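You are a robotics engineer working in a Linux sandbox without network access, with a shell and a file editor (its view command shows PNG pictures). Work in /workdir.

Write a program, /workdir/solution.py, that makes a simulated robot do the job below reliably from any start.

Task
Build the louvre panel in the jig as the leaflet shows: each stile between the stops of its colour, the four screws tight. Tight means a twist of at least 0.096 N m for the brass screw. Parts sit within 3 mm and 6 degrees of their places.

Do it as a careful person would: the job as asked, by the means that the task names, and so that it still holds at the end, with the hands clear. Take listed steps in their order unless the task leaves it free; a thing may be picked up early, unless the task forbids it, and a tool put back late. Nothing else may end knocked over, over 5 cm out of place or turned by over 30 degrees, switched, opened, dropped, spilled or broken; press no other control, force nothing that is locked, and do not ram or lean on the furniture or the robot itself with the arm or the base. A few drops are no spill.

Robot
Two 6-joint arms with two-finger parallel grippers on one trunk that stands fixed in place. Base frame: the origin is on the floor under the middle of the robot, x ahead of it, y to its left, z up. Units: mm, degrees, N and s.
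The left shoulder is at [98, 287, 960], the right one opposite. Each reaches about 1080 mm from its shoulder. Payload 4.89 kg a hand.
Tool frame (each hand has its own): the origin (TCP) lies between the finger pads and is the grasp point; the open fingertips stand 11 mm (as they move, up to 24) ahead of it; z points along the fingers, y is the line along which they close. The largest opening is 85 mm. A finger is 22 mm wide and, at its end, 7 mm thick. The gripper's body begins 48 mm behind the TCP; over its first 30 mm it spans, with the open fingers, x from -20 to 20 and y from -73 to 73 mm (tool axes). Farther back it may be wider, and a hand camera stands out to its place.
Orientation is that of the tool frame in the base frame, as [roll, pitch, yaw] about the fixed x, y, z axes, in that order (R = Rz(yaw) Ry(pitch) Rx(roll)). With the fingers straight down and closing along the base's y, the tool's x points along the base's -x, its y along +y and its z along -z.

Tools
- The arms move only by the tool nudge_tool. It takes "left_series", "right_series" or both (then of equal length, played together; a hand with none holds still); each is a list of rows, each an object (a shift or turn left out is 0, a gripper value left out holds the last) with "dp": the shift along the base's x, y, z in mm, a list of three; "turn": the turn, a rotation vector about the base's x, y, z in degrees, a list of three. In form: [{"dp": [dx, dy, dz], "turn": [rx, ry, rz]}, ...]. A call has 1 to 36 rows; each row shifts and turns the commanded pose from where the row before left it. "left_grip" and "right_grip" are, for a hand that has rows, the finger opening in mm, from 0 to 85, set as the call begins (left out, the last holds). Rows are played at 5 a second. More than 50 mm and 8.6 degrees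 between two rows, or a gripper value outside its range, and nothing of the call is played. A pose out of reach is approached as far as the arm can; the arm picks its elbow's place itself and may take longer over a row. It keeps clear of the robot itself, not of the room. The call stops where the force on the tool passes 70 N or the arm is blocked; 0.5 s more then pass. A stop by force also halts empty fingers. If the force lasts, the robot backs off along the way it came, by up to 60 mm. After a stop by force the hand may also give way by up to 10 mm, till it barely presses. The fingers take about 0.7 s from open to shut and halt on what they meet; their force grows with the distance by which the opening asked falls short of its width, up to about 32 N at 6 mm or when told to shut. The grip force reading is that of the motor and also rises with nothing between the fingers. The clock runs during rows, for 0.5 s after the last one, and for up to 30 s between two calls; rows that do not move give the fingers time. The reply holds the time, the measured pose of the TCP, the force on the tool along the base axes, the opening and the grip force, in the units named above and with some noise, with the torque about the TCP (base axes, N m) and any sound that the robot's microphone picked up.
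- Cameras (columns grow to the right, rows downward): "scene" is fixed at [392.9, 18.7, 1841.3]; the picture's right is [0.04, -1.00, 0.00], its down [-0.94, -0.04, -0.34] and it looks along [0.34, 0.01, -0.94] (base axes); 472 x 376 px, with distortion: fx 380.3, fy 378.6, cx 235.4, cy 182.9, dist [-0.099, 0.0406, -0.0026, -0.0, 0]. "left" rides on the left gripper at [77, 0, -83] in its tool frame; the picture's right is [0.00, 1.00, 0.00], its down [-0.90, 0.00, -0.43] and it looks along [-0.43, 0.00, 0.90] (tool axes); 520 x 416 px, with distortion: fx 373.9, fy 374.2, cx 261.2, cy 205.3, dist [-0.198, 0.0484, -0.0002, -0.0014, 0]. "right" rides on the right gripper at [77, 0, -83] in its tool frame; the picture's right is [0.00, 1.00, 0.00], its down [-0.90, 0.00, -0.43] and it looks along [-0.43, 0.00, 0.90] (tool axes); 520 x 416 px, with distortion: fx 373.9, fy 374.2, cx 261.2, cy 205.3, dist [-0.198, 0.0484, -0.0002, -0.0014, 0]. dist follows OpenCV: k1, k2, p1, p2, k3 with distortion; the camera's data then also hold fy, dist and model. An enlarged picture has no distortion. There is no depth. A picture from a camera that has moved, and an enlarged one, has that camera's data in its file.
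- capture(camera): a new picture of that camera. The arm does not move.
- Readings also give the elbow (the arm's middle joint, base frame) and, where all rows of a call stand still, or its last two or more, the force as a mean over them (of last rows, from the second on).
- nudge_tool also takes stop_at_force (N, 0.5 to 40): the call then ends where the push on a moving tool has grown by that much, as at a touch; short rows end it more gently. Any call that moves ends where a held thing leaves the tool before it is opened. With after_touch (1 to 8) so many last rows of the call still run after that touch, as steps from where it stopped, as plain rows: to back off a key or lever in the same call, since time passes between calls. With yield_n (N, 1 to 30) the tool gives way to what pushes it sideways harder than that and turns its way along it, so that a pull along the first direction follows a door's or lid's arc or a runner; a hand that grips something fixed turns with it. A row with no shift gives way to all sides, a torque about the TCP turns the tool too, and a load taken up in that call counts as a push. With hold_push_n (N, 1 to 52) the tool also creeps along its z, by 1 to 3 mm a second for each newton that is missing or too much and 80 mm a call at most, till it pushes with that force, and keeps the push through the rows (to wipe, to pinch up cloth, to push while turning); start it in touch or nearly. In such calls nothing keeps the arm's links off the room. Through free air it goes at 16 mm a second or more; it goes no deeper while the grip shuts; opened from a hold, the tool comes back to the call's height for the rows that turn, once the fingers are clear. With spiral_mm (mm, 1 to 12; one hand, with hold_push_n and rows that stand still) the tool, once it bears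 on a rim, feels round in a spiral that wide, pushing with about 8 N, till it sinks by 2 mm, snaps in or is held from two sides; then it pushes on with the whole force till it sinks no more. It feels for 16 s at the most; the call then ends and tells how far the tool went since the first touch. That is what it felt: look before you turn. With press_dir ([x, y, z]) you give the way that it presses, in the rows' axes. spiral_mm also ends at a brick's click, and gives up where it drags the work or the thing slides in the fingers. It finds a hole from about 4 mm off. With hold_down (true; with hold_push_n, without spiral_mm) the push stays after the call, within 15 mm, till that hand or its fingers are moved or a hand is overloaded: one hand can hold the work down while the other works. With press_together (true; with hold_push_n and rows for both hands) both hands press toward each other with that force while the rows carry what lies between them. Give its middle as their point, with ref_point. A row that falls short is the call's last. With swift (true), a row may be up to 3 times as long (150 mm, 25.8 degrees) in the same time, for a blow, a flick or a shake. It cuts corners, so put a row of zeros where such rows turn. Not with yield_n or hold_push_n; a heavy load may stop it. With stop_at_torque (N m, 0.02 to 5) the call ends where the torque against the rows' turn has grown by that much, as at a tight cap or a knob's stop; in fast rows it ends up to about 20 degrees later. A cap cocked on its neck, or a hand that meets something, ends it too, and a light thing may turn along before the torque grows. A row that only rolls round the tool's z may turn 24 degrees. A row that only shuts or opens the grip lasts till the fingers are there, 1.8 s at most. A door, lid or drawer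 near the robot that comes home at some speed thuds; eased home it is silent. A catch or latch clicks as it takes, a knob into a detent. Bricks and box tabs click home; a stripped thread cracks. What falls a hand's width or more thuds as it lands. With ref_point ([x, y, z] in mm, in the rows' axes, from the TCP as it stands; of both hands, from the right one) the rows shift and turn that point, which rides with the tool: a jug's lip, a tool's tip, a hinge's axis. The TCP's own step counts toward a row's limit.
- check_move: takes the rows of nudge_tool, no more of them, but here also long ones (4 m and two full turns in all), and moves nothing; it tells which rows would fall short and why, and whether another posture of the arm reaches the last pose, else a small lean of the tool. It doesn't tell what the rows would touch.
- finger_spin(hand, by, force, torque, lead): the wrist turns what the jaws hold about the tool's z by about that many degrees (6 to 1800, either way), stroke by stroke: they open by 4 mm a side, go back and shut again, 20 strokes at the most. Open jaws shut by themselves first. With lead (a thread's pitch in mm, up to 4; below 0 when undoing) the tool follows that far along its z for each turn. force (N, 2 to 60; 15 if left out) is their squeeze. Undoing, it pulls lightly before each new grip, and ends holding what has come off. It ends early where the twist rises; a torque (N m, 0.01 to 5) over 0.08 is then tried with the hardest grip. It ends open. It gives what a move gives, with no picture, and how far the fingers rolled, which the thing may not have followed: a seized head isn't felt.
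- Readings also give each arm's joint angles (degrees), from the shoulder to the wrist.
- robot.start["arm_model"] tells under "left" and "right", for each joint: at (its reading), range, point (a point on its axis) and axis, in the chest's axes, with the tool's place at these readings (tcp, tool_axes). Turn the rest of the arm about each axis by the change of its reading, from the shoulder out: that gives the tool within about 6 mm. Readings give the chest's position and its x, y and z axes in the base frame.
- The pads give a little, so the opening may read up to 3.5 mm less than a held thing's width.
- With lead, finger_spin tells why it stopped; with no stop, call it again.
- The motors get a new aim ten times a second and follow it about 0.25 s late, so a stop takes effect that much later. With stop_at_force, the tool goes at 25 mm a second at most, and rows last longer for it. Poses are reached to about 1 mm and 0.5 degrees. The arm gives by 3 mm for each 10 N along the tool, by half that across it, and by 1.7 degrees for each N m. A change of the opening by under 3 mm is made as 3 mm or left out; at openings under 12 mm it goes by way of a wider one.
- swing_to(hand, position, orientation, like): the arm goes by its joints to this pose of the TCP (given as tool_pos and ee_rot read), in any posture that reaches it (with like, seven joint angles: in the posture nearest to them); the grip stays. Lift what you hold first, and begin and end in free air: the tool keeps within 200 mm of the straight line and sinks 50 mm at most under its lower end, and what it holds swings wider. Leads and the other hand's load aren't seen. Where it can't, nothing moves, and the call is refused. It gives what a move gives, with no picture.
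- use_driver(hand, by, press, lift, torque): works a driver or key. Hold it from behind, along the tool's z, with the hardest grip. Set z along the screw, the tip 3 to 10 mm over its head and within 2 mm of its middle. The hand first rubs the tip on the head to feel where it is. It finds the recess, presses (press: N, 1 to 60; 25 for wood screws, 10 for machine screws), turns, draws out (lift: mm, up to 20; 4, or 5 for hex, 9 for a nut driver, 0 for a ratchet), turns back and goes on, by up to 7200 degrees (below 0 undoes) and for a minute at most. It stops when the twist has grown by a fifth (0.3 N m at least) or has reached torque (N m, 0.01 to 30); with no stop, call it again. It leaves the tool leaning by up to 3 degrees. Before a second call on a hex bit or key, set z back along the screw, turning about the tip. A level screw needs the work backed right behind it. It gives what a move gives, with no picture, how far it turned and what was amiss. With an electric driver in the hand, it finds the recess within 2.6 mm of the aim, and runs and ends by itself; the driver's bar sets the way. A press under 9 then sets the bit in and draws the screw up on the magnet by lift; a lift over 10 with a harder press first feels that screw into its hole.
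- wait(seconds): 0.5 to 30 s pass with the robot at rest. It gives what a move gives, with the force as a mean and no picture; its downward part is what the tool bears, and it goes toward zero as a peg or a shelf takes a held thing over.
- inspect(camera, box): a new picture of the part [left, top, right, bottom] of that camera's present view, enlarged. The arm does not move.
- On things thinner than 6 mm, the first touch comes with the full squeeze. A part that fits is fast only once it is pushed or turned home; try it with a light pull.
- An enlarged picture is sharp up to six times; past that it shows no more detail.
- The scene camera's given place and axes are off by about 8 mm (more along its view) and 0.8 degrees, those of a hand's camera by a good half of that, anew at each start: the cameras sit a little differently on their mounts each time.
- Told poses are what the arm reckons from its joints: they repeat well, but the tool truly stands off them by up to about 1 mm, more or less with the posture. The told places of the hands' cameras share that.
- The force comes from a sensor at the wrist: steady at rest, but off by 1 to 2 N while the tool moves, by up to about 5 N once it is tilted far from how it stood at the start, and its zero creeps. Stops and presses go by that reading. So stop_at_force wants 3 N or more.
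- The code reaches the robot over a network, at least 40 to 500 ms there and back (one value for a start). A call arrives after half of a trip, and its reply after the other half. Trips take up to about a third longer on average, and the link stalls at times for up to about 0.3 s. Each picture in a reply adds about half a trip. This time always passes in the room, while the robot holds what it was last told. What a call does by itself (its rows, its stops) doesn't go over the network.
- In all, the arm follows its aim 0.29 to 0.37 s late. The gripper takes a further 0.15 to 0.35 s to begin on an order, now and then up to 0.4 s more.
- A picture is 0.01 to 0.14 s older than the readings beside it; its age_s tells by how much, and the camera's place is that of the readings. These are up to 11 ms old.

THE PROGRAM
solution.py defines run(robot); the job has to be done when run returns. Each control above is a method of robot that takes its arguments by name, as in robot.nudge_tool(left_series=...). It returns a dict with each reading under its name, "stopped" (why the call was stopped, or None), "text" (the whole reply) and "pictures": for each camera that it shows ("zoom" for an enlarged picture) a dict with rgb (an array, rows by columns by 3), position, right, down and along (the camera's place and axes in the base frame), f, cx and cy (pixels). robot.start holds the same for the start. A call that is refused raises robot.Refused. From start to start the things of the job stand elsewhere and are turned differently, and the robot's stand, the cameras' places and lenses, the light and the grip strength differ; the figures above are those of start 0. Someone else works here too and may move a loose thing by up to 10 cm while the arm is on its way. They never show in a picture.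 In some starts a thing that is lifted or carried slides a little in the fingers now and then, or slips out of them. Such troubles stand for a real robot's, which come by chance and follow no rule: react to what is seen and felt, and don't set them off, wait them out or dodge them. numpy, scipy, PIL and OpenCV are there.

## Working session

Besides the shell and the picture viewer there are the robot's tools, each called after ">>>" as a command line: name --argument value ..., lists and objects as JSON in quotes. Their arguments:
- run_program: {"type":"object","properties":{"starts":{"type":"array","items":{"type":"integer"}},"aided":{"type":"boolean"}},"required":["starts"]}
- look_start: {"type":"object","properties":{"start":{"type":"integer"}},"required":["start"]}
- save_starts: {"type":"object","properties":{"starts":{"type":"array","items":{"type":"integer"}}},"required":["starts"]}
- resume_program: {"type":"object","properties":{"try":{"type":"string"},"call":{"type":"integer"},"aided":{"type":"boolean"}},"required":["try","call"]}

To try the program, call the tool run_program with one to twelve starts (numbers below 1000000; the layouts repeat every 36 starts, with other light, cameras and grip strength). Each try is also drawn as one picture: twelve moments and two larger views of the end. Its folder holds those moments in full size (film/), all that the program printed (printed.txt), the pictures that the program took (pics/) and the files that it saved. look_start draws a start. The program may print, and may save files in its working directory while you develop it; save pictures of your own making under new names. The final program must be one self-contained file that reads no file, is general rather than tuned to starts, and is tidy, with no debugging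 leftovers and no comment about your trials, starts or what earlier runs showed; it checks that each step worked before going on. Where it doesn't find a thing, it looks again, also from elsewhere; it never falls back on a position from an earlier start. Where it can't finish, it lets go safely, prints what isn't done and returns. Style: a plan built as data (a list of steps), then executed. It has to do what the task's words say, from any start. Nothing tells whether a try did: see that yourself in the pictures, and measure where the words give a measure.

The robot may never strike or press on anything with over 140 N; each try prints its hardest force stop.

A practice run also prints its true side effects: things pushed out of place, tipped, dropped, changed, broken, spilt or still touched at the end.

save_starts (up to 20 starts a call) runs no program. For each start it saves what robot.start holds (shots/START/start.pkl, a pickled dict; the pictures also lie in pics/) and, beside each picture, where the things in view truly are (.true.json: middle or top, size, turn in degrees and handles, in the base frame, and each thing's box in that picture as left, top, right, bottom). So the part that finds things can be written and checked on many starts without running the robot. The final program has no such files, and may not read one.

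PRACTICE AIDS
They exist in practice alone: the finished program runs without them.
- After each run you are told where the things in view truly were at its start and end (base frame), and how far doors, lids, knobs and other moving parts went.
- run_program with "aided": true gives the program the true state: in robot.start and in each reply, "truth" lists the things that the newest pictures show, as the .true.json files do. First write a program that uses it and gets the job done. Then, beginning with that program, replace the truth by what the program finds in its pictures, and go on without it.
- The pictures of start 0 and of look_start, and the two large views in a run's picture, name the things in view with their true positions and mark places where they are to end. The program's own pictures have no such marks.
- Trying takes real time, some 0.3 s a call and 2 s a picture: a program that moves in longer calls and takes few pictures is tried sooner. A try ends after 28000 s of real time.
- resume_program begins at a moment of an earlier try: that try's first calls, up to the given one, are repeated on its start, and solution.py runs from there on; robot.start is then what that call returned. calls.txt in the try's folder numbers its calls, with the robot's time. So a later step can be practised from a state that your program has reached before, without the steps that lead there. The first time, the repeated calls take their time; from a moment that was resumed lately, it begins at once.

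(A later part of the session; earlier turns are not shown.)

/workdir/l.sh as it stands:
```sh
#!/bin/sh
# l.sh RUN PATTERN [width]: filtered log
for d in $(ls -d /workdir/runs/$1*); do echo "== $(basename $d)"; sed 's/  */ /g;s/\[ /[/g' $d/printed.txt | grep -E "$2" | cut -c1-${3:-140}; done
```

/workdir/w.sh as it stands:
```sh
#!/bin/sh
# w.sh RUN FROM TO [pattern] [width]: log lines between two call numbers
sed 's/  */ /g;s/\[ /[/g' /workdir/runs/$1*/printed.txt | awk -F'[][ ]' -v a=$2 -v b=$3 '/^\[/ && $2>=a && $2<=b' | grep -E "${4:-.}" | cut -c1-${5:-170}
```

>>> run_program --starts '[300,301,302,303,304,305,306,307,308,309,310,311]' --aided true

```text
start 300: the program ran to its end; ended at 2368 s after 1226 calls; force stops 0; side effects: none; picture: runs/061_start300/film.png
truly, at the start (base frame, mm): red-tipped stile middle [783.0, -265.0, 758.0], turned 0.0 degrees; louvre rail middle [753.0, -525.0, 758.0], turned -90.0 degrees; cover bead middle [783.0, -392.0, 754.0], turned 0.0 degrees; blue-tipped stile middle [783.0, -327.0, 758.0], turned 0.0 degrees; louvre rail middle [784.0, -677.0, 758.0], turned 146.0 degrees; cover bead middle [783.0, -454.0, 754.0], turned 0.0 degrees; louvre slat middle [738.0, 330.0, 767.0], turned 0.0 degrees; louvre slat middle [738.0, 298.0, 767.0], turned 0.0 degrees; louvre slat middle [738.0, 266.0, 767.0], turned 0.0 degrees; louvre slat middle [738.0, 234.0, 767.0], turned 0.0 degrees; louvre slat middle [738.0, 202.0, 767.0], turned 0.0 degrees; louvre slat middle [738.0, 170.0, 767.0], turned 0.0 degrees; brass screw middle [873.0, 325.0, 756.0], turned -90.0 degrees; brass screw middle [873.0, 275.0, 756.0], turned -90.0 degrees; brass screw middle [873.0, 225.0, 756.0], turned -90.0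 degrees; brass screw middle [873.0, 175.0, 756.0], turned -90.0 degrees
truly, at the end (base frame, mm): red-tipped stile middle [688.0, -50.0, 770.0], turned -90.0 degrees; cover bead middle [688.0, -50.0, 792.0], turned -90.0 degrees; blue-tipped stile middle [868.0, -51.0, 770.0], turned -90.0 degrees; louvre rail middle [777.0, -170.0, 770.0], turned 90.0 degrees; cover bead middle [867.0, -51.0, 792.0], turned 90.0 degrees; louvre slat middle [778.0, -66.0, 771.0], turned -90.0 degrees; louvre slat middle [778.0, -98.0, 771.0], turned -90.0 degrees; louvre slat middle [778.0, -2.0, 771.0], turned -90.0 degrees; louvre slat middle [778.0, 30.0, 771.0], turned -90.0 degrees; louvre slat middle [778.0, -34.0, 771.0], turned -90.0 degrees; louvre slat middle [777.0, -130.0, 771.0], turned -90.0 degrees; brass screw middle [683.0, -120.0, 788.0], turned -170.0 degrees; brass screw middle [873.0, 19.0, 788.0], turned 166.0 degrees; cross screwdriver middle [712.0, 440.0, 841.0], turned 0.0 degrees; electric cross screwdriver middle [793.0, 440.0, 899.0], turned 0.0 degrees; way bar (green end pushed in: it drives in; red: o middle [794.0, 435.0, 848.0], slid to 5.0 (shut -5.0, open 5.0)
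truly, parts that move: way bar (green end pushed in: it drives in; red: o slides from -5 (shut) to 5 (open) mm: 5 at the start, 5 to 5 on the way, 5 at the end; electric cross screwdriver shaft turns from 0 (shut) to 360 (open) degrees: -7822.7 at the start, -7822.7 to -7822.7 on the way, -7822.7 at the end

start 301: the program ran to its end; ended at 1936 s after 1030 calls; force stops 0; side effects: lv tools power is still touched; picture: runs/061_start301/film.png
truly, at the start (base frame, mm): red-tipped stile middle [819.0, -215.0, 758.0], turned -7.0 degrees; louvre rail middle [813.0, -477.0, 758.0], turned -103.0 degrees; cover bead middle [840.0, -345.0, 752.0], turned -6.0 degrees; blue-tipped stile middle [783.0, -277.0, 758.0], turned 0.0 degrees; louvre rail middle [779.0, -628.0, 758.0], turned -41.0 degrees; cover bead middle [783.0, -404.0, 754.0], turned 0.0 degrees; louvre slat middle [726.0, 366.0, 767.0], turned 90.0 degrees; louvre slat middle [723.0, 334.0, 767.0], turned 90.0 degrees; louvre slat middle [721.0, 303.0, 767.0], turned 90.0 degrees; louvre slat middle [719.0, 271.0, 767.0], turned 90.0 degrees; louvre slat middle [716.0, 239.0, 767.0], turned 90.0 degrees; louvre slat middle [714.0, 207.0, 767.0], turned 90.0 degrees; brass screw middle [887.0, 368.0, 756.0], turned -80.0 degrees; brass screw middle [896.0, 319.0, 756.0], turned -80.0 degrees; brass screw middle [905.0, 270.0, 756.0], turned -80.0 degrees; brass screw middle [914.0, 220.0, 756.0], turned -80.0 degrees
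truly, at the end (base frame, mm): red-tipped stile middle [688.0, -1.0, 770.0], turned -90.0 degrees; louvre rail middle [778.0, 120.0, 770.0], turned 90.0 degrees; cover bead middle [688.0, -2.0, 792.0], turned -90.0 degrees; blue-tipped stile middle [868.0, 0.0, 770.0], turned -90.0 degrees; louvre rail middle [777.0, -120.0, 770.0], turned -90.0 degrees; cover bead middle [867.0, 0.0, 792.0], turned 90.0 degrees; louvre slat middle [778.0, -16.0, 771.0], turned -90.0 degrees; louvre slat middle [778.0, 16.0, 771.0], turned -90.0 degrees; louvre slat middle [778.0, 80.0, 771.0], turned -90.0 degrees; louvre slat middle [778.0, 48.0, 771.0], turned -90.0 degrees; louvre slat middle [777.0, -80.0, 771.0], turned -90.0 degrees; louvre slat middle [778.0, -48.0, 771.0], turned -90.0 degrees; brass screw middle [683.0, -71.0, 788.0], turned 102.0 degrees; brass screw middle [873.0, -70.0, 788.0], turned 123.0 degrees; electric cross screwdriver middle [684.0, -70.0, 982.0], turned -126.0 degrees; way bar (green end pushed in: it drives in; red: o middle [679.0, -67.0, 931.0], slid to 5.0 (shut -5.0, open 5.0)
truly, parts that move: way bar (green end pushed in: it drives in; red: o slides from -5 (shut) to 5 (open) mm: 5 at the start, 5 to 5 on the way, 5 at the end; electric cross screwdriver shaft turns from 0 (shut) to 360 (open) degrees: -1923.9 at the start, -3822 to -1923.9 on the way, -3821.9 at the end

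start 302: the program ran to its end; ended at 1505 s after 821 calls; force stops 0; side effects: none; picture: runs/061_start302/film.png
truly, at the start (base frame, mm): red-tipped stile middle [813.0, -220.0, 758.0], turned 180.0 degrees; louvre rail middle [765.0, -486.0, 758.0], turned -99.0 degrees; cover bead middle [787.0, -344.0, 754.0], turned 0.0 degrees; blue-tipped stile middle [850.0, -284.0, 758.0], turned 3.0 degrees; cover bead middle [788.0, -406.0, 754.0], turned 0.0 degrees; louvre slat middle [714.0, 391.0, 767.0], turned 0.0 degrees; louvre slat middle [712.0, 359.0, 767.0], turned 0.0 degrees; louvre slat middle [710.0, 327.0, 767.0], turned 0.0 degrees; louvre slat middle [708.0, 295.0, 767.0], turned 0.0 degrees; louvre slat middle [706.0, 263.0, 767.0], turned 0.0 degrees; louvre slat middle [704.0, 231.0, 767.0], turned 0.0 degrees; brass screw middle [890.0, 381.0, 756.0], turned -73.0 degrees; brass screw middle [904.0, 333.0, 756.0], turned -73.0 degrees; brass screw middle [919.0, 285.0, 756.0], turned -73.0 degrees; brass screw middle [933.0, 237.0, 756.0], turned -73.0 degrees; cross screwdriver middle [711.0, 493.0, 841.0], turned 31.0 degrees
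truly, at the end (base frame, mm): red-tipped stile middle [688.0, 0.0, 770.0], turned -90.0 degrees; louvre rail middle [778.0, -120.0, 770.0], turned 90.0 degrees; cover bead middle [689.0, 1.0, 792.0], turned -90.0 degrees; blue-tipped stile middle [868.0, -1.0, 770.0], turned -90.0 degrees; cover bead middle [867.0, -1.0, 792.0], turned 90.0 degrees; louvre slat middle [778.0, 16.0, 771.0], turned -90.0 degrees; louvre slat middle [778.0, -48.0, 771.0], turned -90.0 degrees; louvre slat middle [778.0, -16.0, 771.0], turned -90.0 degrees; louvre slat middle [778.0, 48.0, 771.0], turned -90.0 degrees; louvre slat middle [778.0, -80.0, 771.0], turned -90.0 degrees; brass screw middle [683.0, -70.0, 788.0], turned 164.0 degrees; cross screwdriver middle [711.0, 493.0, 841.0], turned 31.0 degrees; electric cross screwdriver middle [781.0, 534.0, 899.0], turned 31.0 degrees; way bar (green end pushed in: it drives in; red: o middle [784.0, 530.0, 848.0], slid to 5.0 (shut -5.0, open 5.0); slat comb middle [709.0, 311.0, 751.0], turned -94.0 degrees; tool block middle [746.0, 514.0, 775.0], turned 31.0 degrees
truly, parts that move: way bar (green end pushed in: it drives in; red: o slides from -5 (shut) to 5 (open) mm: 5 at the start, 5 to 5 on the way, 5 at the end; electric cross screwdriver shaft turns from 0 (shut) to 360 (open) degrees: -3802.6 at the start, -7727 to -3802.6 on the way, -7727 at the end

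start 303: the program ran to its end; ended at 1923 s after 980 calls; force stops 0; side effects: none; picture: runs/061_start303/film.png
truly, at the start (base frame, mm): red-tipped stile middle [758.0, -203.0, 758.0], turned 1.0 degrees; louvre rail middle [749.0, -475.0, 758.0], turned -91.0 degrees; cover bead middle [787.0, -345.0, 754.0], turned 4.0 degrees; blue-tipped stile middle [846.0, -265.0, 758.0], turned -4.0 degrees; louvre rail middle [835.0, -597.0, 758.0], turned 158.0 degrees; cover bead middle [792.0, -407.0, 754.0], turned 4.0 degrees; louvre slat middle [708.0, 410.0, 767.0], turned 0.0 degrees; louvre slat middle [711.0, 378.0, 767.0], turned 0.0 degrees; louvre slat middle [714.0, 346.0, 767.0], turned 0.0 degrees; louvre slat middle [717.0, 314.0, 767.0], turned 0.0 degrees; louvre slat middle [719.0, 282.0, 767.0], turned 0.0 degrees; louvre slat middle [722.0, 250.0, 767.0], turned 0.0 degrees; brass screw middle [932.0, 347.0, 743.0], turned 47.0 degrees; brass screw middle [856.0, 311.0, 756.0], turned -86.0 degrees; brass screw middle [859.0, 262.0, 756.0], turned -86.0 degrees; brass screw middle [863.0, 212.0, 756.0], turned -86.0 degrees
truly, at the end (base frame, mm): red-tipped stile middle [688.0, 0.0, 770.0], turned -90.0 degrees; louvre rail middle [778.0, 120.0, 770.0], turned 90.0 degrees; cover bead middle [868.0, 0.0, 792.0], turned 90.0 degrees; blue-tipped stile middle [868.0, 0.0, 770.0], turned -90.0 degrees; louvre rail middle [778.0, -120.0, 770.0], turned 90.0 degrees; cover bead middle [688.0, 1.0, 792.0], turned -90.0 degrees; louvre slat middle [778.0, 17.0, 771.0], turned -90.0 degrees; louvre slat middle [778.0, -15.0, 771.0], turned -90.0 degrees; louvre slat middle [778.0, -79.0, 771.0], turned -90.0 degrees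; louvre slat middle [778.0, 49.0, 771.0], turned -90.0 degrees; louvre slat middle [779.0, 81.0, 771.0], turned -90.0 degrees; louvre slat middle [778.0, -47.0, 771.0], turned -90.0 degrees; brass screw middle [683.0, -70.0, 788.0], turned 134.0 degrees; electric cross screwdriver middle [810.0, 533.0, 899.0], turned 15.0 degrees; slat comb middle [715.0, 330.0, 751.0], turned -85.0 degrees; way bar (green end pushed in: it drives in; red: o middle [810.0, 528.0, 848.0], slid to 5.0 (shut -5.0, open 5.0)
truly, parts that move: way bar (green end pushed in: it drives in; red: o slides from -5 (shut) to 5 (open) mm: 5 at the start, 5 to 5 on the way, 5 at the end; electric cross screwdriver shaft turns from 0 (shut) to 360 (open) degrees: -3795.1 at the start, -7628.6 to -3795 on the way, -7628.6 at the end

start 304: the program ran to its end; ended at 1547 s after 804 calls; force stops 0; side effects: none; picture: runs/061_start304/film.png
truly, at the start (base frame, mm): red-tipped stile middle [771.0, -162.0, 758.0], turned 0.0 degrees; louvre rail middle [883.0, -454.0, 758.0], turned -91.0 degrees; cover bead middle [780.0, -289.0, 754.0], turned 3.0 degrees; blue-tipped stile middle [819.0, -228.0, 758.0], turned 0.0 degrees; louvre rail middle [804.0, -576.0, 758.0], turned 26.0 degrees; cover bead middle [783.0, -350.0, 754.0], turned 3.0 degrees; louvre slat middle [729.0, 425.0, 767.0], turned 110.0 degrees; louvre slat middle [730.0, 393.0, 767.0], turned 90.0 degrees; louvre slat middle [730.0, 361.0, 767.0], turned 110.0 degrees; louvre slat middle [731.0, 329.0, 767.0], turned 90.0 degrees; louvre slat middle [731.0, 297.0, 767.0], turned 110.0 degrees; louvre slat middle [732.0, 265.0, 767.0], turned 90.0 degrees; brass screw middle [935.0, 438.0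, 756.0], turned -103.0 degrees; brass screw middle [923.0, 389.0, 756.0], turned -103.0 degrees; brass screw middle [912.0, 340.0, 756.0], turned -103.0 degrees; brass screw middle [868.0, 232.0, 743.0], turned 132.0 degrees
truly, at the end (base frame, mm): red-tipped stile middle [688.0, 50.0, 770.0], turned -90.0 degrees; louvre rail middle [778.0, 170.0, 770.0], turned 90.0 degrees; cover bead middle [868.0, 50.0, 792.0], turned 90.0 degrees; blue-tipped stile middle [868.0, 50.0, 770.0], turned -90.0 degrees; louvre rail middle [778.0, -70.0, 770.0], turned -90.0 degrees; cover bead middle [688.0, 50.0, 792.0], turned -90.0 degrees; louvre slat middle [778.0, 34.0, 771.0], turned -90.0 degrees; louvre slat middle [778.0, 66.0, 771.0], turned -90.0 degrees; louvre slat middle [778.0, 130.0, 771.0], turned -90.0 degrees; louvre slat middle [778.0, 98.0, 771.0], turned -90.0 degrees; louvre slat middle [778.0, -30.0, 771.0], turned -90.0 degrees; louvre slat middle [778.0, 2.0, 771.0], turned -90.0 degrees; brass screw middle [873.0, -20.0, 788.0], turned -173.0 degrees; cross screwdriver middle [690.0, 542.0, 841.0], turned 26.0 degrees; electric cross screwdriver middle [767.0, 577.0, 899.0], turned 27.0 degrees; way bar (green end pushed in: it drives in; red: o middle [769.0, 573.0, 848.0], slid to 5.0 (shut -5.0, open 5.0)
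truly, parts that move: way bar (green end pushed in: it drives in; red: o slides from -5 (shut) to 5 (open) mm: 5 at the start, 5 to 5 on the way, 5 at the end; electric cross screwdriver shaft turns from 0 (shut) to 360 (open) degrees: -1953.3 at the start, -7736.9 to -1953.3 on the way, -7736.8 at the end

start 305: the program ran to its end; ended at 2321 s after 1221 calls; force stops 0; side effects: lv tools power is still touched; picture: runs/061_start305/film.png
truly, at the start (base frame, mm): red-tipped stile middle [774.0, -264.0, 758.0], turned -7.0 degrees; louvre rail middle [798.0, -526.0, 758.0], turned -96.0 degrees; cover bead middle [845.0, -396.0, 754.0], turned 176.0 degrees; blue-tipped stile middle [783.0, -327.0, 758.0], turned 0.0 degrees; louvre rail middle [784.0, -597.0, 758.0], turned -102.0 degrees; cover bead middle [814.0, -448.0, 754.0], turned -5.0 degrees; louvre slat middle [739.0, 320.0, 767.0], turned 124.0 degrees; louvre slat middle [740.0, 288.0, 767.0], turned 124.0 degrees; louvre slat middle [741.0, 256.0, 767.0], turned 0.0 degrees; louvre slat middle [742.0, 224.0, 767.0], turned 124.0 degrees; louvre slat middle [743.0, 192.0, 767.0], turned 0.0 degrees; louvre slat middle [744.0, 160.0, 767.0], turned 124.0 degrees; brass screw middle [926.0, 392.0, 743.0], turned -40.0 degrees; brass screw middle [921.0, 246.0, 756.0], turned -84.0 degrees; brass screw middle [926.0, 197.0, 756.0], turned -84.0 degrees; brass screw middle [950.0, 19.0, 743.0], turned -33.0 degrees
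truly, at the end (base frame, mm): red-tipped stile middle [688.0, -50.0, 770.0], turned -90.0 degrees; louvre rail middle [778.0, 70.0, 770.0], turned 90.0 degrees; cover bead middle [688.0, -49.0, 792.0], turned -90.0 degrees; blue-tipped stile middle [868.0, -50.0, 770.0], turned -90.0 degrees; louvre rail middle [777.0, -170.0, 770.0], turned 90.0 degrees; cover bead middle [867.0, -50.0, 792.0], turned 89.0 degrees; louvre slat middle [778.0, -2.0, 771.0], turned -90.0 degrees; louvre slat middle [778.0, -66.0, 771.0], turned -90.0 degrees; louvre slat middle [778.0, 30.0, 771.0], turned -90.0 degrees; louvre slat middle [778.0, -98.0, 771.0], turned -90.0 degrees; louvre slat middle [777.0, -130.0, 771.0], turned -90.0 degrees; louvre slat middle [778.0, -34.0, 771.0], turned -90.0 degrees; brass screw middle [683.0, -120.0, 788.0], turned 106.0 degrees; brass screw middle [873.0, 20.0, 788.0], turned 123.0 degrees; brass screw middle [873.0, -120.0, 788.0], turned 166.0 degrees; electric cross screwdriver middle [683.0, -120.0, 981.0], turned -38.0 degrees
truly, parts that move: way bar (green end pushed in: it drives in; red: o slides from -5 (shut) to 5 (open) mm: 5 at the start, 5 to 5 on the way, 5 at the end; electric cross screwdriver shaft turns from 0 (shut) to 360 (open) degrees: -0 at the start, -3909.3 to -0 on the way, -3909.2 at the end

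start 306: the program ran to its end; ended at 1615 s after 831 calls; force stops 0; side effects: none; picture: runs/061_start306/film.png
truly, at the start (base frame, mm): red-tipped stile middle [768.0, -202.0, 758.0], turned -2.0 degrees; louvre rail middle [759.0, -500.0, 758.0], turned -97.0 degrees; cover bead middle [820.0, -342.0, 754.0], turned -8.0 degrees; blue-tipped stile middle [839.0, -274.0, 758.0], turned 0.0 degrees; louvre rail middle [764.0, -594.0, 758.0], turned 106.0 degrees; cover bead middle [811.0, -403.0, 754.0], turned -8.0 degrees; louvre slat middle [744.0, 371.0, 767.0], turned 45.0 degrees; louvre slat middle [744.0, 339.0, 767.0], turned 45.0 degrees; louvre slat middle [743.0, 307.0, 767.0], turned 45.0 degrees; louvre slat middle [743.0, 275.0, 767.0], turned 45.0 degrees; louvre slat middle [743.0, 243.0, 767.0], turned 45.0 degrees; louvre slat middle [742.0, 211.0, 767.0], turned 45.0 degrees; brass screw middle [968.0, 478.0, 743.0], turned 134.0 degrees; brass screw middle [892.0, 312.0, 756.0], turned -93.0 degrees; brass screw middle [889.0, 262.0, 756.0], turned -93.0 degrees; brass screw middle [886.0, 212.0, 756.0], turned -93.0 degrees
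truly, at the end (base frame, mm): red-tipped stile middle [688.0, 0.0, 770.0], turned -90.0 degrees; louvre rail middle [778.0, 120.0, 770.0], turned 90.0 degrees; cover bead middle [688.0, -1.0, 792.0], turned -90.0 degrees; blue-tipped stile middle [868.0, -1.0, 770.0], turned -90.0 degrees; louvre rail middle [778.0, -120.0, 770.0], turned 90.0 degrees; cover bead middle [868.0, 0.0, 792.0], turned 90.0 degrees; louvre slat middle [778.0, -48.0, 771.0], turned -90.0 degrees; louvre slat middle [778.0, 16.0, 771.0], turned -90.0 degrees; louvre slat middle [778.0, 48.0, 771.0], turned -90.0 degrees; louvre slat middle [778.0, 80.0, 771.0], turned -90.0 degrees; louvre slat middle [778.0, -80.0, 771.0], turned -90.0 degrees; louvre slat middle [778.0, -16.0, 771.0], turned -90.0 degrees; brass screw middle [683.0, -70.0, 788.0], turned -170.0 degrees; electric cross screwdriver middle [782.0, 483.0, 899.0], turned 11.0 degrees; way bar (green end pushed in: it drives in; red: o middle [783.0, 479.0, 848.0], slid to 5.0 (shut -5.0, open 5.0); tool block middle [741.0, 477.0, 775.0], turned 11.0 degrees
truly, parts that move: way bar (green end pushed in: it drives in; red: o slides from -5 (shut) to 5 (open) mm: 5 at the start, 5 to 5 on the way, 5 at the end; electric cross screwdriver shaft turns from 0 (shut) to 360 (open) degrees: -3919.9 at the start, -7738.3 to -3919.9 on the way, -7738.3 at the end

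start 307: the program ran to its end; ended at 1442 s after 727 calls; force stops 0; side effects: lv slat4 is still touched; picture: runs/061_start307/film.png
truly, at the start (base frame, mm): red-tipped stile middle [852.0, -211.0, 758.0], turned -4.0 degrees; louvre rail middle [824.0, -491.0, 758.0], turned -90.0 degrees; cover bead middle [837.0, -352.0, 754.0], turned 3.0 degrees; blue-tipped stile middle [837.0, -287.0, 758.0], turned 1.0 degrees; louvre rail middle [843.0, -589.0, 758.0], turned -93.0 degrees; cover bead middle [841.0, -413.0, 754.0], turned 3.0 degrees; louvre slat middle [795.0, 401.0, 767.0], turned 0.0 degrees; louvre slat middle [790.0, 369.0, 767.0], turned 0.0 degrees; louvre slat middle [786.0, 337.0, 767.0], turned 0.0 degrees; louvre slat middle [781.0, 305.0, 767.0], turned 0.0 degrees; louvre slat middle [777.0, 274.0, 767.0], turned 0.0 degrees; louvre slat middle [772.0, 242.0, 767.0], turned 0.0 degrees; brass screw middle [1044.0, 402.0, 743.0], turned 163.0 degrees; cross screwdriver middle [741.0, 508.0, 841.0], turned 10.0 degrees; electric cross screwdriver middle [823.0, 521.0, 899.0], turned 10.0 degrees; way bar (green end pushed in: it drives in; red: o middle [824.0, 517.0, 848.0], slid to 5.0 (shut -5.0, open 5.0)
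truly, at the end (base frame, mm): red-tipped stile middle [738.0, 0.0, 770.0], turned -90.0 degrees; louvre rail middle [828.0, 119.0, 770.0], turned -90.0 degrees; cover bead middle [837.0, -352.0, 754.0], turned 3.0 degrees; blue-tipped stile middle [918.0, 0.0, 770.0], turned -90.0 degrees; louvre rail middle [829.0, -121.0, 770.0], turned 90.0 degrees; louvre slat middle [932.0, 370.0, 743.0], turned -89.0 degrees; louvre slat middle [1004.0, 146.0, 772.0], turned 56.0 degrees; louvre slat middle [871.0, 263.0, 743.0], turned 166.0 degrees; louvre slat middle [829.0, 80.0, 771.0], turned -90.0 degrees; louvre slat middle [809.0, -26.0, 874.0], turned 89.0 degrees; louvre slat middle [822.0, 148.0, 779.0], turned -56.0 degrees; brass screw middle [1044.0, 402.0, 743.0], turned 163.0 degrees; slat comb middle [919.0, 247.0, 774.0], turned 158.0 degrees; screw block middle [959.0, 219.0, 747.0], turned -60.0 degrees; leaflet middle [1130.0, -104.0, 873.0], turned -85.0 degrees
truly, parts that move: way bar (green end pushed in: it drives in; red: o slides from -5 (shut) to 5 (open) mm: 5 at the start, 5 to 5 on the way, 5 at the end

start 308: the program ran to its end; ended at 1759 s after 945 calls; force stops 0; side effects: lv tools power is still touched; picture: runs/061_start308/film.png
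truly, at the start (base frame, mm): red-tipped stile middle [828.0, -305.0, 758.0], turned 4.0 degrees; louvre rail middle [782.0, -583.0, 758.0], turned -94.0 degrees; cover bead middle [833.0, -444.0, 754.0], turned 3.0 degrees; blue-tipped stile middle [840.0, -376.0, 758.0], turned -2.0 degrees; louvre rail middle [857.0, -705.0, 758.0], turned 175.0 degrees; cover bead middle [836.0, -506.0, 754.0], turned 3.0 degrees; louvre slat middle [765.0, 262.0, 767.0], turned 90.0 degrees; louvre slat middle [765.0, 230.0, 767.0], turned 90.0 degrees; louvre slat middle [764.0, 198.0, 767.0], turned 90.0 degrees; louvre slat middle [764.0, 166.0, 767.0], turned 90.0 degrees; louvre slat middle [763.0, 134.0, 767.0], turned 90.0 degrees; louvre slat middle [763.0, 102.0, 767.0], turned 90.0 degrees; brass screw middle [1034.0, 274.0, 743.0], turned 93.0 degrees; brass screw middle [962.0, 225.0, 756.0], turned -102.0 degrees; brass screw middle [951.0, 176.0, 756.0], turned -102.0 degrees; brass screw middle [940.0, 127.0, 756.0], turned -102.0 degrees
truly, at the end (base frame, mm): red-tipped stile middle [738.0, -100.0, 770.0], turned -90.0 degrees; louvre rail middle [827.0, -220.0, 770.0], turned 90.0 degrees; cover bead middle [738.0, -100.0, 792.0], turned -90.0 degrees; blue-tipped stile middle [918.0, -100.0, 770.0], turned -90.0 degrees; louvre rail middle [828.0, 20.0, 770.0], turned 90.0 degrees; cover bead middle [918.0, -101.0, 792.0], turned 90.0 degrees; louvre slat middle [828.0, -116.0, 771.0], turned -90.0 degrees; louvre slat middle [828.0, -148.0, 771.0], turned -90.0 degrees; louvre slat middle [829.0, -20.0, 771.0], turned -90.0 degrees; louvre slat middle [828.0, -84.0, 771.0], turned -90.0 degrees; louvre slat middle [827.0, -180.0, 771.0], turned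 -90.0 degrees; louvre slat middle [828.0, -52.0, 771.0], turned -90.0 degrees; brass screw middle [733.0, -170.0, 788.0], turned 89.0 degrees; brass screw middle [923.0, -170.0, 788.0], turned 117.0 degrees; electric cross screwdriver middle [731.0, -170.0, 982.0], turned -39.0 degrees; way bar (green end pushed in: it drives in; red: o middle [728.0, -174.0, 932.0], slid to 5.0 (shut -5.0, open 5.0)
truly, parts that move: way bar (green end pushed in: it drives in; red: o slides from -5 (shut) to 5 (open) mm: 5 at the start, 5 to 5 on the way, 5 at the end; electric cross screwdriver shaft turns from 0 (shut) to 360 (open) degrees: -3822.3 at the start, -3822.3 to -3822.2 on the way, -3822.2 at the end

start 309: the program ran to its end; ended at 122 s after 74 calls; force stops 0; side effects: none; picture: runs/061_start309/film.png
truly, at the start (base frame, mm): red-tipped stile middle [825.0, -330.0, 758.0], turned 0.0 degrees; louvre rail middle [803.0, -562.0, 758.0], turned -87.0 degrees; cover bead middle [914.0, -426.0, 753.0], turned 0.0 degrees; blue-tipped stile middle [833.0, -377.0, 758.0], turned 0.0 degrees; louvre rail middle [764.0, -658.0, 758.0], turned -90.0 degrees; cover bead middle [833.0, -504.0, 754.0], turned 0.0 degrees; louvre slat middle [788.0, 274.0, 767.0], turned -37.0 degrees; louvre slat middle [784.0, 242.0, 767.0], turned -37.0 degrees; louvre slat middle [780.0, 210.0, 767.0], turned -37.0 degrees; louvre slat middle [775.0, 178.0, 767.0], turned -37.0 degrees; louvre slat middle [771.0, 147.0, 767.0], turned -37.0 degrees; louvre slat middle [767.0, 115.0, 767.0], turned -37.0 degrees; brass screw middle [976.0, 384.0, 743.0], turned 153.0 degrees; brass screw middle [929.0, 226.0, 756.0], turned -86.0 degrees; brass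 screw middle [932.0, 176.0, 756.0], turned -86.0 degrees; brass screw middle [935.0, 126.0, 756.0], turned -86.0 degrees
truly, at the end (base frame, mm): red-tipped stile middle [825.0, -330.0, 758.0], turned 0.0 degrees; louvre rail middle [803.0, -562.0, 758.0], turned -87.0 degrees; cover bead middle [914.0, -426.0, 753.0], turned 0.0 degrees; blue-tipped stile middle [833.0, -377.0, 758.0], turned 0.0 degrees; louvre rail middle [764.0, -658.0, 758.0], turned -90.0 degrees; cover bead middle [833.0, -504.0, 754.0], turned 0.0 degrees; louvre slat middle [788.0, 274.0, 767.0], turned -37.0 degrees; louvre slat middle [784.0, 242.0, 767.0], turned -37.0 degrees; louvre slat middle [780.0, 210.0, 767.0], turned -37.0 degrees; louvre slat middle [775.0, 178.0, 767.0], turned -37.0 degrees; louvre slat middle [771.0, 147.0, 767.0], turned -37.0 degrees; louvre slat middle [767.0, 115.0, 767.0], turned -37.0 degrees; brass screw middle [976.0, 384.0, 743.0], turned 153.0 degrees; brass screw middle [929.0, 226.0, 756.0], turned -86.0 degrees; brass screw middle [932.0, 176.0, 756.0], turned -86.0 degrees; brass screw middle [935.0, 126.0, 756.0], turned -86.0 degrees

start 310: the program ran to its end; ended at 1827 s after 1032 calls; force stops 0; side effects: lv tools power is still touched; picture: runs/061_start310/film.png
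truly, at the start (base frame, mm): red-tipped stile middle [771.0, -312.0, 758.0], turned 4.0 degrees; louvre rail middle [873.0, -640.0, 758.0], turned 20.0 degrees; cover bead middle [799.0, -168.0, 756.0], turned 179.0 degrees; blue-tipped stile middle [844.0, -382.0, 758.0], turned 0.0 degrees; louvre rail middle [705.0, -710.0, 758.0], turned -5.0 degrees; cover bead middle [919.0, -490.0, 752.0], turned -175.0 degrees; louvre slat middle [725.0, 293.0, 767.0], turned 0.0 degrees; louvre slat middle [728.0, 261.0, 767.0], turned 0.0 degrees; louvre slat middle [731.0, 230.0, 767.0], turned 0.0 degrees; louvre slat middle [734.0, 198.0, 767.0], turned 0.0 degrees; louvre slat middle [737.0, 166.0, 767.0], turned 0.0 degrees; louvre slat middle [740.0, 134.0, 767.0], turned 0.0 degrees; brass screw middle [893.0, 286.0, 756.0], turned -81.0 degrees; brass screw middle [901.0, 237.0, 756.0], turned -81.0 degrees; brass screw middle [917.0, 138.0, 756.0], turned -81.0 degrees; cross screwdriver middle [803.0, 421.0, 841.0], turned -2.0 degrees
truly, at the end (base frame, mm): red-tipped stile middle [688.0, -100.0, 770.0], turned -90.0 degrees; louvre rail middle [779.0, 20.0, 770.0], turned -90.0 degrees; cover bead middle [865.0, -101.0, 792.0], turned 91.0 degrees; blue-tipped stile middle [868.0, -100.0, 770.0], turned -90.0 degrees; louvre rail middle [778.0, -221.0, 770.0], turned -90.0 degrees; cover bead middle [688.0, -101.0, 792.0], turned -90.0 degrees; louvre slat middle [778.0, -148.0, 771.0], turned -90.0 degrees; louvre slat middle [778.0, -52.0, 771.0], turned -90.0 degrees; louvre slat middle [778.0, -116.0, 771.0], turned -90.0 degrees; louvre slat middle [778.0, -20.0, 771.0], turned -90.0 degrees; louvre slat middle [778.0, -84.0, 771.0], turned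 -90.0 degrees; louvre slat middle [778.0, -180.0, 771.0], turned -90.0 degrees; brass screw middle [683.0, -170.0, 799.0], turned -156.0 degrees; brass screw middle [873.0, -170.0, 788.0], turned -175.0 degrees; electric cross screwdriver middle [868.0, -32.0, 993.0], turned -119.0 degrees; way bar (green end pushed in: it drives in; red: o middle [864.0, -29.0, 943.0], slid to 5.0 (shut -5.0, open 5.0)
truly, parts that move: way bar (green end pushed in: it drives in; red: o slides from -5 (shut) to 5 (open) mm: 5 at the start, 5 to 5 on the way, 5 at the end

start 311: the program ran to its end; ended at 1888 s after 1053 calls; force stops 0; side effects: none; picture: runs/061_start311/film.png
truly, at the start (base frame, mm): red-tipped stile middle [804.0, -223.0, 758.0], turned -2.0 degrees; louvre rail middle [737.0, -484.0, 758.0], turned -95.0 degrees; cover bead middle [769.0, -346.0, 754.0], turned 5.0 degrees; blue-tipped stile middle [774.0, -281.0, 758.0], turned -1.0 degrees; louvre rail middle [794.0, -568.0, 758.0], turned -74.0 degrees; cover bead middle [774.0, -407.0, 754.0], turned 5.0 degrees; louvre slat middle [722.0, 374.0, 767.0], turned -135.0 degrees; louvre slat middle [724.0, 342.0, 767.0], turned -135.0 degrees; louvre slat middle [726.0, 310.0, 767.0], turned -135.0 degrees; louvre slat middle [728.0, 278.0, 767.0], turned -135.0 degrees; louvre slat middle [730.0, 246.0, 767.0], turned -90.0 degrees; louvre slat middle [732.0, 214.0, 767.0], turned -135.0 degrees; brass screw middle [859.0, 403.0, 743.0], turned 12.0 degrees; brass screw middle [927.0, 339.0, 756.0], turned -94.0 degrees; brass screw middle [924.0, 289.0, 756.0], turned -94.0 degrees; slat comb middle [727.0, 294.0, 751.0], turned -86.0 degrees
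truly, at the end (base frame, mm): red-tipped stile middle [688.0, -1.0, 770.0], turned -90.0 degrees; louvre rail middle [778.0, 120.0, 770.0], turned 90.0 degrees; cover bead middle [688.0, -1.0, 792.0], turned -90.0 degrees; blue-tipped stile middle [868.0, 0.0, 770.0], turned -90.0 degrees; louvre rail middle [777.0, -120.0, 770.0], turned -90.0 degrees; cover bead middle [868.0, -1.0, 792.0], turned 90.0 degrees; louvre slat middle [778.0, 16.0, 771.0], turned -90.0 degrees; louvre slat middle [778.0, -16.0, 771.0], turned -90.0 degrees; louvre slat middle [778.0, 48.0, 771.0], turned -90.0 degrees; louvre slat middle [778.0, 80.0, 771.0], turned -90.0 degrees; louvre slat middle [778.0, -80.0, 771.0], turned -90.0 degrees; louvre slat middle [778.0, -48.0, 771.0], turned -90.0 degrees; brass screw middle [683.0, -71.0, 788.0], turned 78.0 degrees; cross screwdriver middle [827.0, 495.0, 841.0], turned 36.0 degrees; slat comb middle [727.0, 294.0, 751.0], turned -86.0 degrees; bead rest middle [772.0, -379.0, 745.0], turned -85.0 degrees
truly, parts that move: way bar (green end pushed in: it drives in; red: o slides from -5 (shut) to 5 (open) mm: 5 at the start, 5 to 5 on the way, 5 at the end; electric cross screwdriver shaft turns from 0 (shut) to 360 (open) degrees: -1958.4 at the start, -7743.9 to -1958.4 on the way, -7743.9 at the end
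```

```bash
cd /workdir; ./l.sh 061 'TROUBLE|FAILED|Error|LEANT|STOP' 150 | sed 's/ None None//'
```

```text
== 061_start300
[710 1383] TROUBLE stand screw 3 in its hole the screw does not enter its hole
[802 1536] TROUBLE stand screw 3 in its hole the screw does not enter its hole
[893 1686] TROUBLE stand screw 3 in its hole the screw does not enter its hole
[931 1749] TROUBLE stand screw 3 in its hole the screw does not stand in its hole
[1154 2208] TROUBLE tighten screw 3 the screw has not been driven home
== 061_start301
[112 195] STOP nudge_tool stopped in row 3 (right hand): the held thing left the tool; the commanded pose is now the measured one
[114 197] TROUBLE lay the blue stile the blue stile has slipped out of the right hand
[148 254] TROUBLE lay the blue stile the fingers did not close on the blue stile
[606 1133] STOP nudge_tool stopped in row 9 (left hand): the held thing left the tool; the commanded pose is now the measured one
[608 1135] TROUBLE stand screw 1 in its hole the screw 1 has slipped out of the left hand
[633 1180] TROUBLE stand screw 1 in its hole the screw lies where the fingers cannot get at it
[676 1296] TROUBLE stand screw 1 in its hole the fingers did not close on the screw 1
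[792 1484] TROUBLE stand screw 4 in its hole the fingers did not close on the screw 4
[824 1529] TROUBLE stand screw 4 in its hole the screw lies where the fingers cannot get at it
[849 1576] TROUBLE stand screw 4 in its hole the screw lies where the fingers cannot get at it
[874 1625] TROUBLE stand screw 4 in its hole the screw lies where the fingers cannot get at it
[905 1680] TROUBLE stand screw 4 in its hole the screw lies where the fingers cannot get at it
[930 1729] TROUBLE stand screw 4 in its hole the screw lies where the fingers cannot get at it
[930 1729] FAILED 18 stand screw 4 in its hole
KeyError: 'screw 4'
== 061_start302
== 061_start303
[730 1400] STOP nudge_tool stopped in row 16 (left hand): the held thing left the tool; the commanded pose is now the measured one
[732 1402] TROUBLE stand screw 4 in its hole the screw 4 has slipped out of the left hand
[905 1757] TROUBLE tighten screw 3 the screw has not been driven home
== 061_start304
== 061_start305
[215 419] STOP nudge_tool stopped in row 19 (left hand): the held thing left the tool; the commanded pose is now the measured one
[217 421] TROUBLE slide in slat 1 the slat 1 has slipped out of the left hand
[686 1346] STOP nudge_tool stopped in row 23 (left hand): the held thing left the tool; the commanded pose is now the measured one
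[688 1348] TROUBLE stand screw 3 in its hole the screw 3 has slipped out of the left hand
[720 1417] STOP nudge_tool stopped in row 13 (left hand): the held thing left the tool; the commanded pose is now the measured one
[722 1418] TROUBLE stand screw 3 in its hole the screw 3 has slipped out of the left hand
[846 1633] TROUBLE stand screw 4 in its hole no screw is to be seen
[898 1718] TROUBLE stand screw 4 in its hole no screw is to be seen
[959 1828] TROUBLE stand screw 4 in its hole the left hand was held up on its way
[1018 1943] TROUBLE stand screw 4 in its hole no screw is to be seen
[1061 2008] TROUBLE stand screw 4 in its hole no screw is to be seen
[1119 2106] TROUBLE stand screw 4 in its hole no screw is to be seen
[1119 2106] FAILED 18 stand screw 4 in its hole
KeyError: 'screw 4'
== 061_start306
== 061_start307
[289 588] STOP nudge_tool stopped in row 3 (left hand): the held thing left the tool; the commanded pose is now the measured one
[291 590] TROUBLE slide in slat 2 the slat 2 has slipped out of the left hand
[320 648] TROUBLE slide in slat 2 the slat 2 is not where it was
[349 707] TROUBLE slide in slat 2 the slat 2 is not where it was
[382 768] TROUBLE slide in slat 2 the slat 2 does not show where it was
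[411 824] TROUBLE slide in slat 2 the slat 2 is not where it was
[449 906] STOP nudge_tool stopped in row 15 (left hand): the held thing left the tool; the commanded pose is now the measured one
[451 907] TROUBLE slide in slat 2 the slat 2 has slipped out of the left hand
[451 907] FAILED 8 slide in slat 2
[456 915] TROUBLE slide in slat 3 the slat 3 is not where it was
[494 994] TROUBLE slide in slat 3 the fingers did not close on the slat 3
[531 1063] TROUBLE slide in slat 3 the fingers did not close on the slat 3
[568 1132] TROUBLE slide in slat 3 the fingers did not close on the slat 3
[605 1202] TROUBLE slide in slat 3 the fingers did not close on the slat 3
[642 1272] TROUBLE slide in slat 3 the fingers did not close on the slat 3
[642 1272] FAILED 9 slide in slat 3
[681 1350] TROUBLE slide in slat 4 the slat has shifted in the left hand
[690 1368] TROUBLE slide in slat 4 the slat has shifted in the left hand
[699 1386] TROUBLE slide in slat 4 the slat has shifted in the left hand
[708 1404] TROUBLE slide in slat 4 the slat has shifted in the left hand
[717 1421] TROUBLE slide in slat 4 the slat has shifted in the left hand
[727 1442] TROUBLE slide in slat 4 no free way for the right hand
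[727 1442] FAILED 10 slide in slat 4
== 061_start308
[77 130] TROUBLE lay the red stile the red stile does not show where it was
[653 1216] LEANT the left forearm leant on something, up to 7 N <[1027.1 271.6 795.7] r[179.5 -43.6 42.6]>
[659 1222] LEANT the left forearm leant on something, up to 4 N <[1027.5 268.3 769.6] r[179.2 -43. 42.7]>
[664 1235] STOP nudge_tool stopped in row 14 (left hand): the held thing left the tool; the commanded pose is now the measured one
[666 1236] TROUBLE stand screw 4 in its hole the screw 4 has slipped out of the left hand
[709 1302] TROUBLE stand screw 4 in its hole no screw is to be seen
[734 1346] TROUBLE stand screw 4 in its hole the screw lies where the fingers cannot get at it
[756 1390] TROUBLE stand screw 4 in its hole the screw lies where the fingers cannot get at it
[784 1452] TROUBLE stand screw 4 in its hole the screw lies where the fingers cannot get at it
[845 1565] TROUBLE stand screw 4 in its hole no screw is to be seen
[845 1565] FAILED 18 stand screw 4 in its hole
KeyError: 'screw 4'
== 061_start309
[59 107] TROUBLE clear the jig no free way for the left hand
[62 110] TROUBLE clear the jig no free way for the left hand
[65 112] TROUBLE clear the jig no free way for the left hand
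[68 115] TROUBLE clear the jig no free way for the left hand
[71 118] TROUBLE clear the jig no free way for the left hand
[74 121] TROUBLE clear the jig no free way for the left hand
[74 121] FAILED 2 clear the jig
== 061_start310
[676 1233] TROUBLE stand screw 4 in its hole the screw 4 does not show where it was
[699 1267] TROUBLE stand screw 4 in its hole the screw 4 does not show where it was
[722 1299] TROUBLE stand screw 4 in its hole the screw 4 does not show where it was
[755 1357] TROUBLE stand screw 4 in its hole the screw 4 does not show where it was
[778 1390] TROUBLE stand screw 4 in its hole the screw 4 does not show where it was
[801 1423] TROUBLE stand screw 4 in its hole the screw 4 does not show where it was
[801 1423] FAILED 18 stand screw 4 in its hole
[810 1435] TROUBLE tighten screw 1 the driver does not show where it was
[894 1586] TROUBLE tighten screw 2 the screw has not been driven home
[922 1637] TROUBLE tighten screw 2 the screw has not been driven home
[949 1683] TROUBLE tighten screw 2 the screw has not been driven home
[976 1730] TROUBLE tighten screw 2 the screw has not been driven home
[1005 1779] TROUBLE tighten screw 2 the screw has not been driven home
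[1032 1827] TROUBLE tighten screw 2 the screw has not been driven home
[1032 1827] FAILED 20 tighten screw 2
== 061_start311
[174 310] TROUBLE fit the left rail the rail 1 cannot be brought to its place as it is held
[232 417] STOP nudge_tool stopped in row 8 (right hand): the held thing left the tool; the commanded pose is now the measured one
[234 418] TROUBLE fit the right rail the rail 2 has slipped out of the right hand
```

```bash
cd /workdir && ./w.sh 061_start310 560 700 '' 140 | grep -v 'found\|^\s*$\|tool block'; ./w.sh 061_start310 835 925 '' 150 | grep -v 'found\|^\s*$\|twist'; ls runs/061_start310/v06[67]*
```

```text
[560 1037] against [-0.5 -1.7 -1.4] [-0.24 -0.14 1.7 -0.01 0.01 0.06]
[561 1039] down True [-1.2 -1.7 -0.4] [-0.02 -0.04 0.02] [-0.24 -0.04 -0.2 -0.01 0.01 0.06]
[566 1047] refit bead 2 0.94 0.86 <[687.9 -100.5 791.6] r[-0. 0.1 -90. ]> [0.33 0.19 -0.22 0.11 0.02 -0.04]
[566 1047] MISS bead 2 [0.06 0.15 -0.29 0.11 0.15 -0.54]
[567 1048] DONE 14 lay the near bead tries 0 cpu 37.07
[571 1058] hole 1.00 0.23 [-0.17 0.24 -0. ]
[574 1064] refit screw block 0.99 0.97 <[905.4 211.6 740. ] r[-0. 0. 99.2]> [-0.02 0.1 0. 0. -0. 0.07]
[574 1064] standing [0.71 0.69 1. 1. ]
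[574 1064] grasp screw 1 3.51 9.00 19.00 <[-6.7 0. 29. ] r[180. 28. 180.]>
[578 1069] refit screw 1 0.82 0.82 <[918.2 137.5 756. ] r[0. 0. -18.2]> [0.88 0.03 -0. 0.04 0.03 0. ]
[582 1075] gripped 8.80 [-2.26 -0.76 1.12] [-0.54 -0.02 -0.06 0.31 0.17 -0.12]
[588 1084] load 8.80 1.00 1.00 [-0.1 -0.17 -0.11 -1.45 0.57 0.01]
[588 1084] hole 1.00 0.40 [1.34 -1. 0. ]
[591 1090] screw down 0 0 [-2.5 -0.3 2.5] [-0.09 0.21 -0.5 -0.12 0.31 -0.1 ]
[595 1094] STANDS screw 1 1.00 0.97 [0.35 -0.45 0.21] 0.23
[596 1095] DONE 15 stand screw 1 in its hole tries 0 cpu 38.57
[599 1102] hole 1.00 0.49 [-5.78 0.17 -0. ]
[606 1122] straightened [-1. -1.8 -0.5] [15.66 0.14 1.13 -0.1 0.1 -0.23]
[612 1136] refit screw block 0.99 0.96 <[905.5 211.5 740. ] r[-0. 0. 99.2]> [0.19 -0.08 0. 0. -0. -0. ]
[612 1136] standing [0.02 0.58 1. 1. ]
[612 1136] grasp screw 2 1.48 9.00 19.00 <[-2.6 0. 29.9] r[180. 16. 180.]>
[616 1141] refit screw 2 0.78 0.71 <[909.2 187.2 756. ] r[-0.1 -0. -15.3]> [-0.32 0.42 -0. -0.07 0.01 0. ]
[621 1148] gripped 8.80 [-0.88 -0.24 1.17] [-0.7 0.15 -0.03 0.07 -0.01 0.05]
[626 1158] hole 1.00 0.22 [-5.97 0.15 -0. ]
[630 1166] load 8.80 1.00 1.00 [0.09 -0.1 0.11 -0.65 -0.26 0.01]
[630 1166] hole 1.00 0.31 [1.51 -0.28 0. ]
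[634 1173] screw down 0 0 [-0.7 -0.8 2. ] [-0.24 0.57 1.11 0.06 -0.28 -0.03]
[638 1177] STANDS screw 2 0.98 0.92 [1.78 0.44 0.76] 0.53
[639 1179] DONE 16 stand screw 2 in its hole tries 0 cpu 42.39
[642 1184] hole 1.00 0.25 [-0.28 0.91 -0. ]
[645 1189] refit screw block 0.98 0.95 <[905.3 211.8 740. ] r[-0. 0. 99.2]> [-0.26 0.29 0. -0. -0. -0. ]
[645 1189] standing [0.02 0.2 1. 1. ]
[645 1189] grasp screw 3 1.52 9.00 19.00 <[-0.5 0. 30.1] r[180. 10. 180.]>
[649 1194] refit screw 3 0.78 0.75 <[901.3 236.6 756. ] r[-0. 0. -12.3]> [0.01 0.14 0. -0.02 0.01 0. ]
[651 1199] gripped 8.80 [-0.64 0.07 0.65] [0.46 0.09 -0.3 -0. -0.1 0.01]
[657 1209] load 8.80 0.97 0.93 [-0.18 0.02 -0.09 -2.11 0.94 0. ]
[657 1209] hole 1.00 0.28 [0.09 -1.51 -0. ]
[660 1215] screw down 0 0 [-1.5 0.4 3.6] [0.2 0.44 -0.37 -0.09 -0.01 -0.1 ]
[664 1218] STANDS screw 3 0.63 0.93 [0.4 -0.24 0.08] 0.25
[665 1220] DONE 17 stand screw 3 in its hole tries 0 cpu 43.51
[668 1224] hole 1.00 0.39 [2.12 -1.02 0. ]
[671 1228] refit screw block 0.99 0.96 <[905.4 211.7 740. ] r[-0. 0. 99.2]> [0.16 -0.03 0. 0. -0. 0. ]
[671 1228] standing [0.04 0.2 0.67 1. ]
[671 1228] grasp screw 4 1.60 9.00 19.00 <[-0.5 0. 30.1] r[180. 10. 180.]>
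[675 1233] refit screw 4 0.19 0.19 <[903.2 236.7 756. ] r[-0. 0.1 -12.3]> [1.73 0.28 0. 0. 0.08 -0. ]
[676 1233] TROUBLE stand screw 4 in its hole the screw 4 does not show where it was None None
[682 1242] STANDS screw 4 0.23 0.00 [-0.31 0.85 -0.02] 0.30
[682 1242] hole 1.00 0.40 [2.04 -1.21 0. ]
[694 1261] refit screw block 0.98 0.95 <[905.5 211.9 740. ] r[-0. 0. 99.1]> [0.41 0.56 0. 0. -0. -0.04]
[694 1261] standing [0.04 0.2 0.49 1. ]
[694 1261] grasp screw 4 10.33 9.00 19.00 <[-0.5 0.2 30.1] r[-180. 10. 155.]>
[698 1267] refit screw 4 0.28 0.17 <[902.8 235.1 756. ] r[0. 0.1 -12.3]> [1.24 -1.48 0. 0.06 0.05 -0. ]
[699 1267] TROUBLE stand screw 4 in its hole the screw 4 does not show where it was None None
[840 1483] load 42.00 1.00 1.00 [0.02 0.16 -0.51 -0.14 0.11 -0.13]
[848 1497] sight 0.61 [-0.23 0.73 0.17] [0.36 0.24 0.54 0.41 0.57 0. ] 0.97 [-0.06 0.17 0.03]
[852 1506] drive [-3.39 2.52 5.01] [0. -0.41 0.07] [-0.27 0.68 -5.03 -0.01 -0.24 0.05] 42.00
[853 1510] drive [-3.62 2.33 5.51] [0.04 -0.41 0.07] [-0.77 0.18 -9.43 -0.01 -0.36 0.02] 42.00
[854 1513] drive [-3.4 1.88 5.56] [-0.03 -0.35 0.53] [-0.37 0.78 -13.63 -0.29 -0.29 0.73] 42.00
[854 1513] SUNK screw 1 True 787.24
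[854 1513] hold 1.33 25.89 <[867.9 -231.5 821.5] r[-180. 40. -90.1]>
[857 1519] SOUND click
[859 1522] holding [-0.9 -1.4 1.6] [-0.39 -0.29 0.29 0.1 -0. -0.23]
[865 1530] out [-4. 0.6 -4.2] <[871.8 -170.4 1025.4] r[180. 46.9 146.6]> [-0.8, -1.3, 1.7]
[868 1536] DONE 19 tighten screw 1 tries 1 cpu 78.12
[871 1539] load 42.00 1.00 1.00 [0.2 0.06 -0.47 0.02 0.41 -0.12]
[878 1554] sight 0.86 [0.74 -0.91 0.42] [0.29 0.21 0.51 0.34 0.46 0. ] 0.81 [-0.64 -0.5 1.32]
[882 1563] drive [-3.15 0.3 5.87] [-0.12 -0.29 -0.06] [-0.27 0.12 -2.38 -0.15 -0.26 0.1 ] 42.00
[883 1567] drive [-3.45 0.45 6.93] [-0.01 -0.28 0.01] [-0.47 0.32 -2.38 -0.16 -0.14 0.03] 42.00
[883 1567] SUNK screw 2 False 799.53
[883 1567] hold 1.44 25.54 <[868.1 -90.7 821.5] r[-180. 40. -90.1]>
[888 1577] holding [0.2 -1.4 1.2] [0.25 -0.68 0.29 0.2 0.08 -0.27]
[891 1581] out [-3.6 0.3 -3.2] <[869.3 -31.3 1038.3] r[179.8 46.2 150.6]> [-0.3, -1.3, 2.0]
[894 1586] TROUBLE tighten screw 2 the screw has not been driven home None None
[900 1593] load 42.00 1.00 1.00 [0.14 0.04 -0.51 -0.06 0.25 -0.2 ]
[907 1608] sight 0.90 [0.53 0.23 0.24] [0.3 0.21 0.45 0.35 0.48 0. ] 0.84 [-0.35 -0.15 1.14]
[911 1618] drive [-3.46 -0.11 6.03] [-0.08 -0.27 0.03] [-0.88 0.18 -2.68 -0.1 -0.17 0.1 ] 42.00
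[911 1618] SUNK screw 2 False 799.23
[911 1618] hold 1.44 25.54 <[868.1 -90.7 821.5] r[-180. 40. -90.1]>
[916 1628] holding [-0.5 -0.9 1.1] [-1.35 -0.48 0.39 0.1 -0.15 -0.16]
[919 1632] out [-3.7 0.1 -2.6] <[867.7 -30.4 1037.8] r[179.8 46.6 150.7]> [-0.4, -0.9, 1.5]
[922 1637] TROUBLE tighten screw 2 the screw has not been driven home None None
runs/061_start310/v0664_stood_82.pkl
runs/061_start310/v0668_hole_83.pkl
runs/061_start310/v0671_block_84.pkl
runs/061_start310/v0675_hover_screw_4_85.pkl
```

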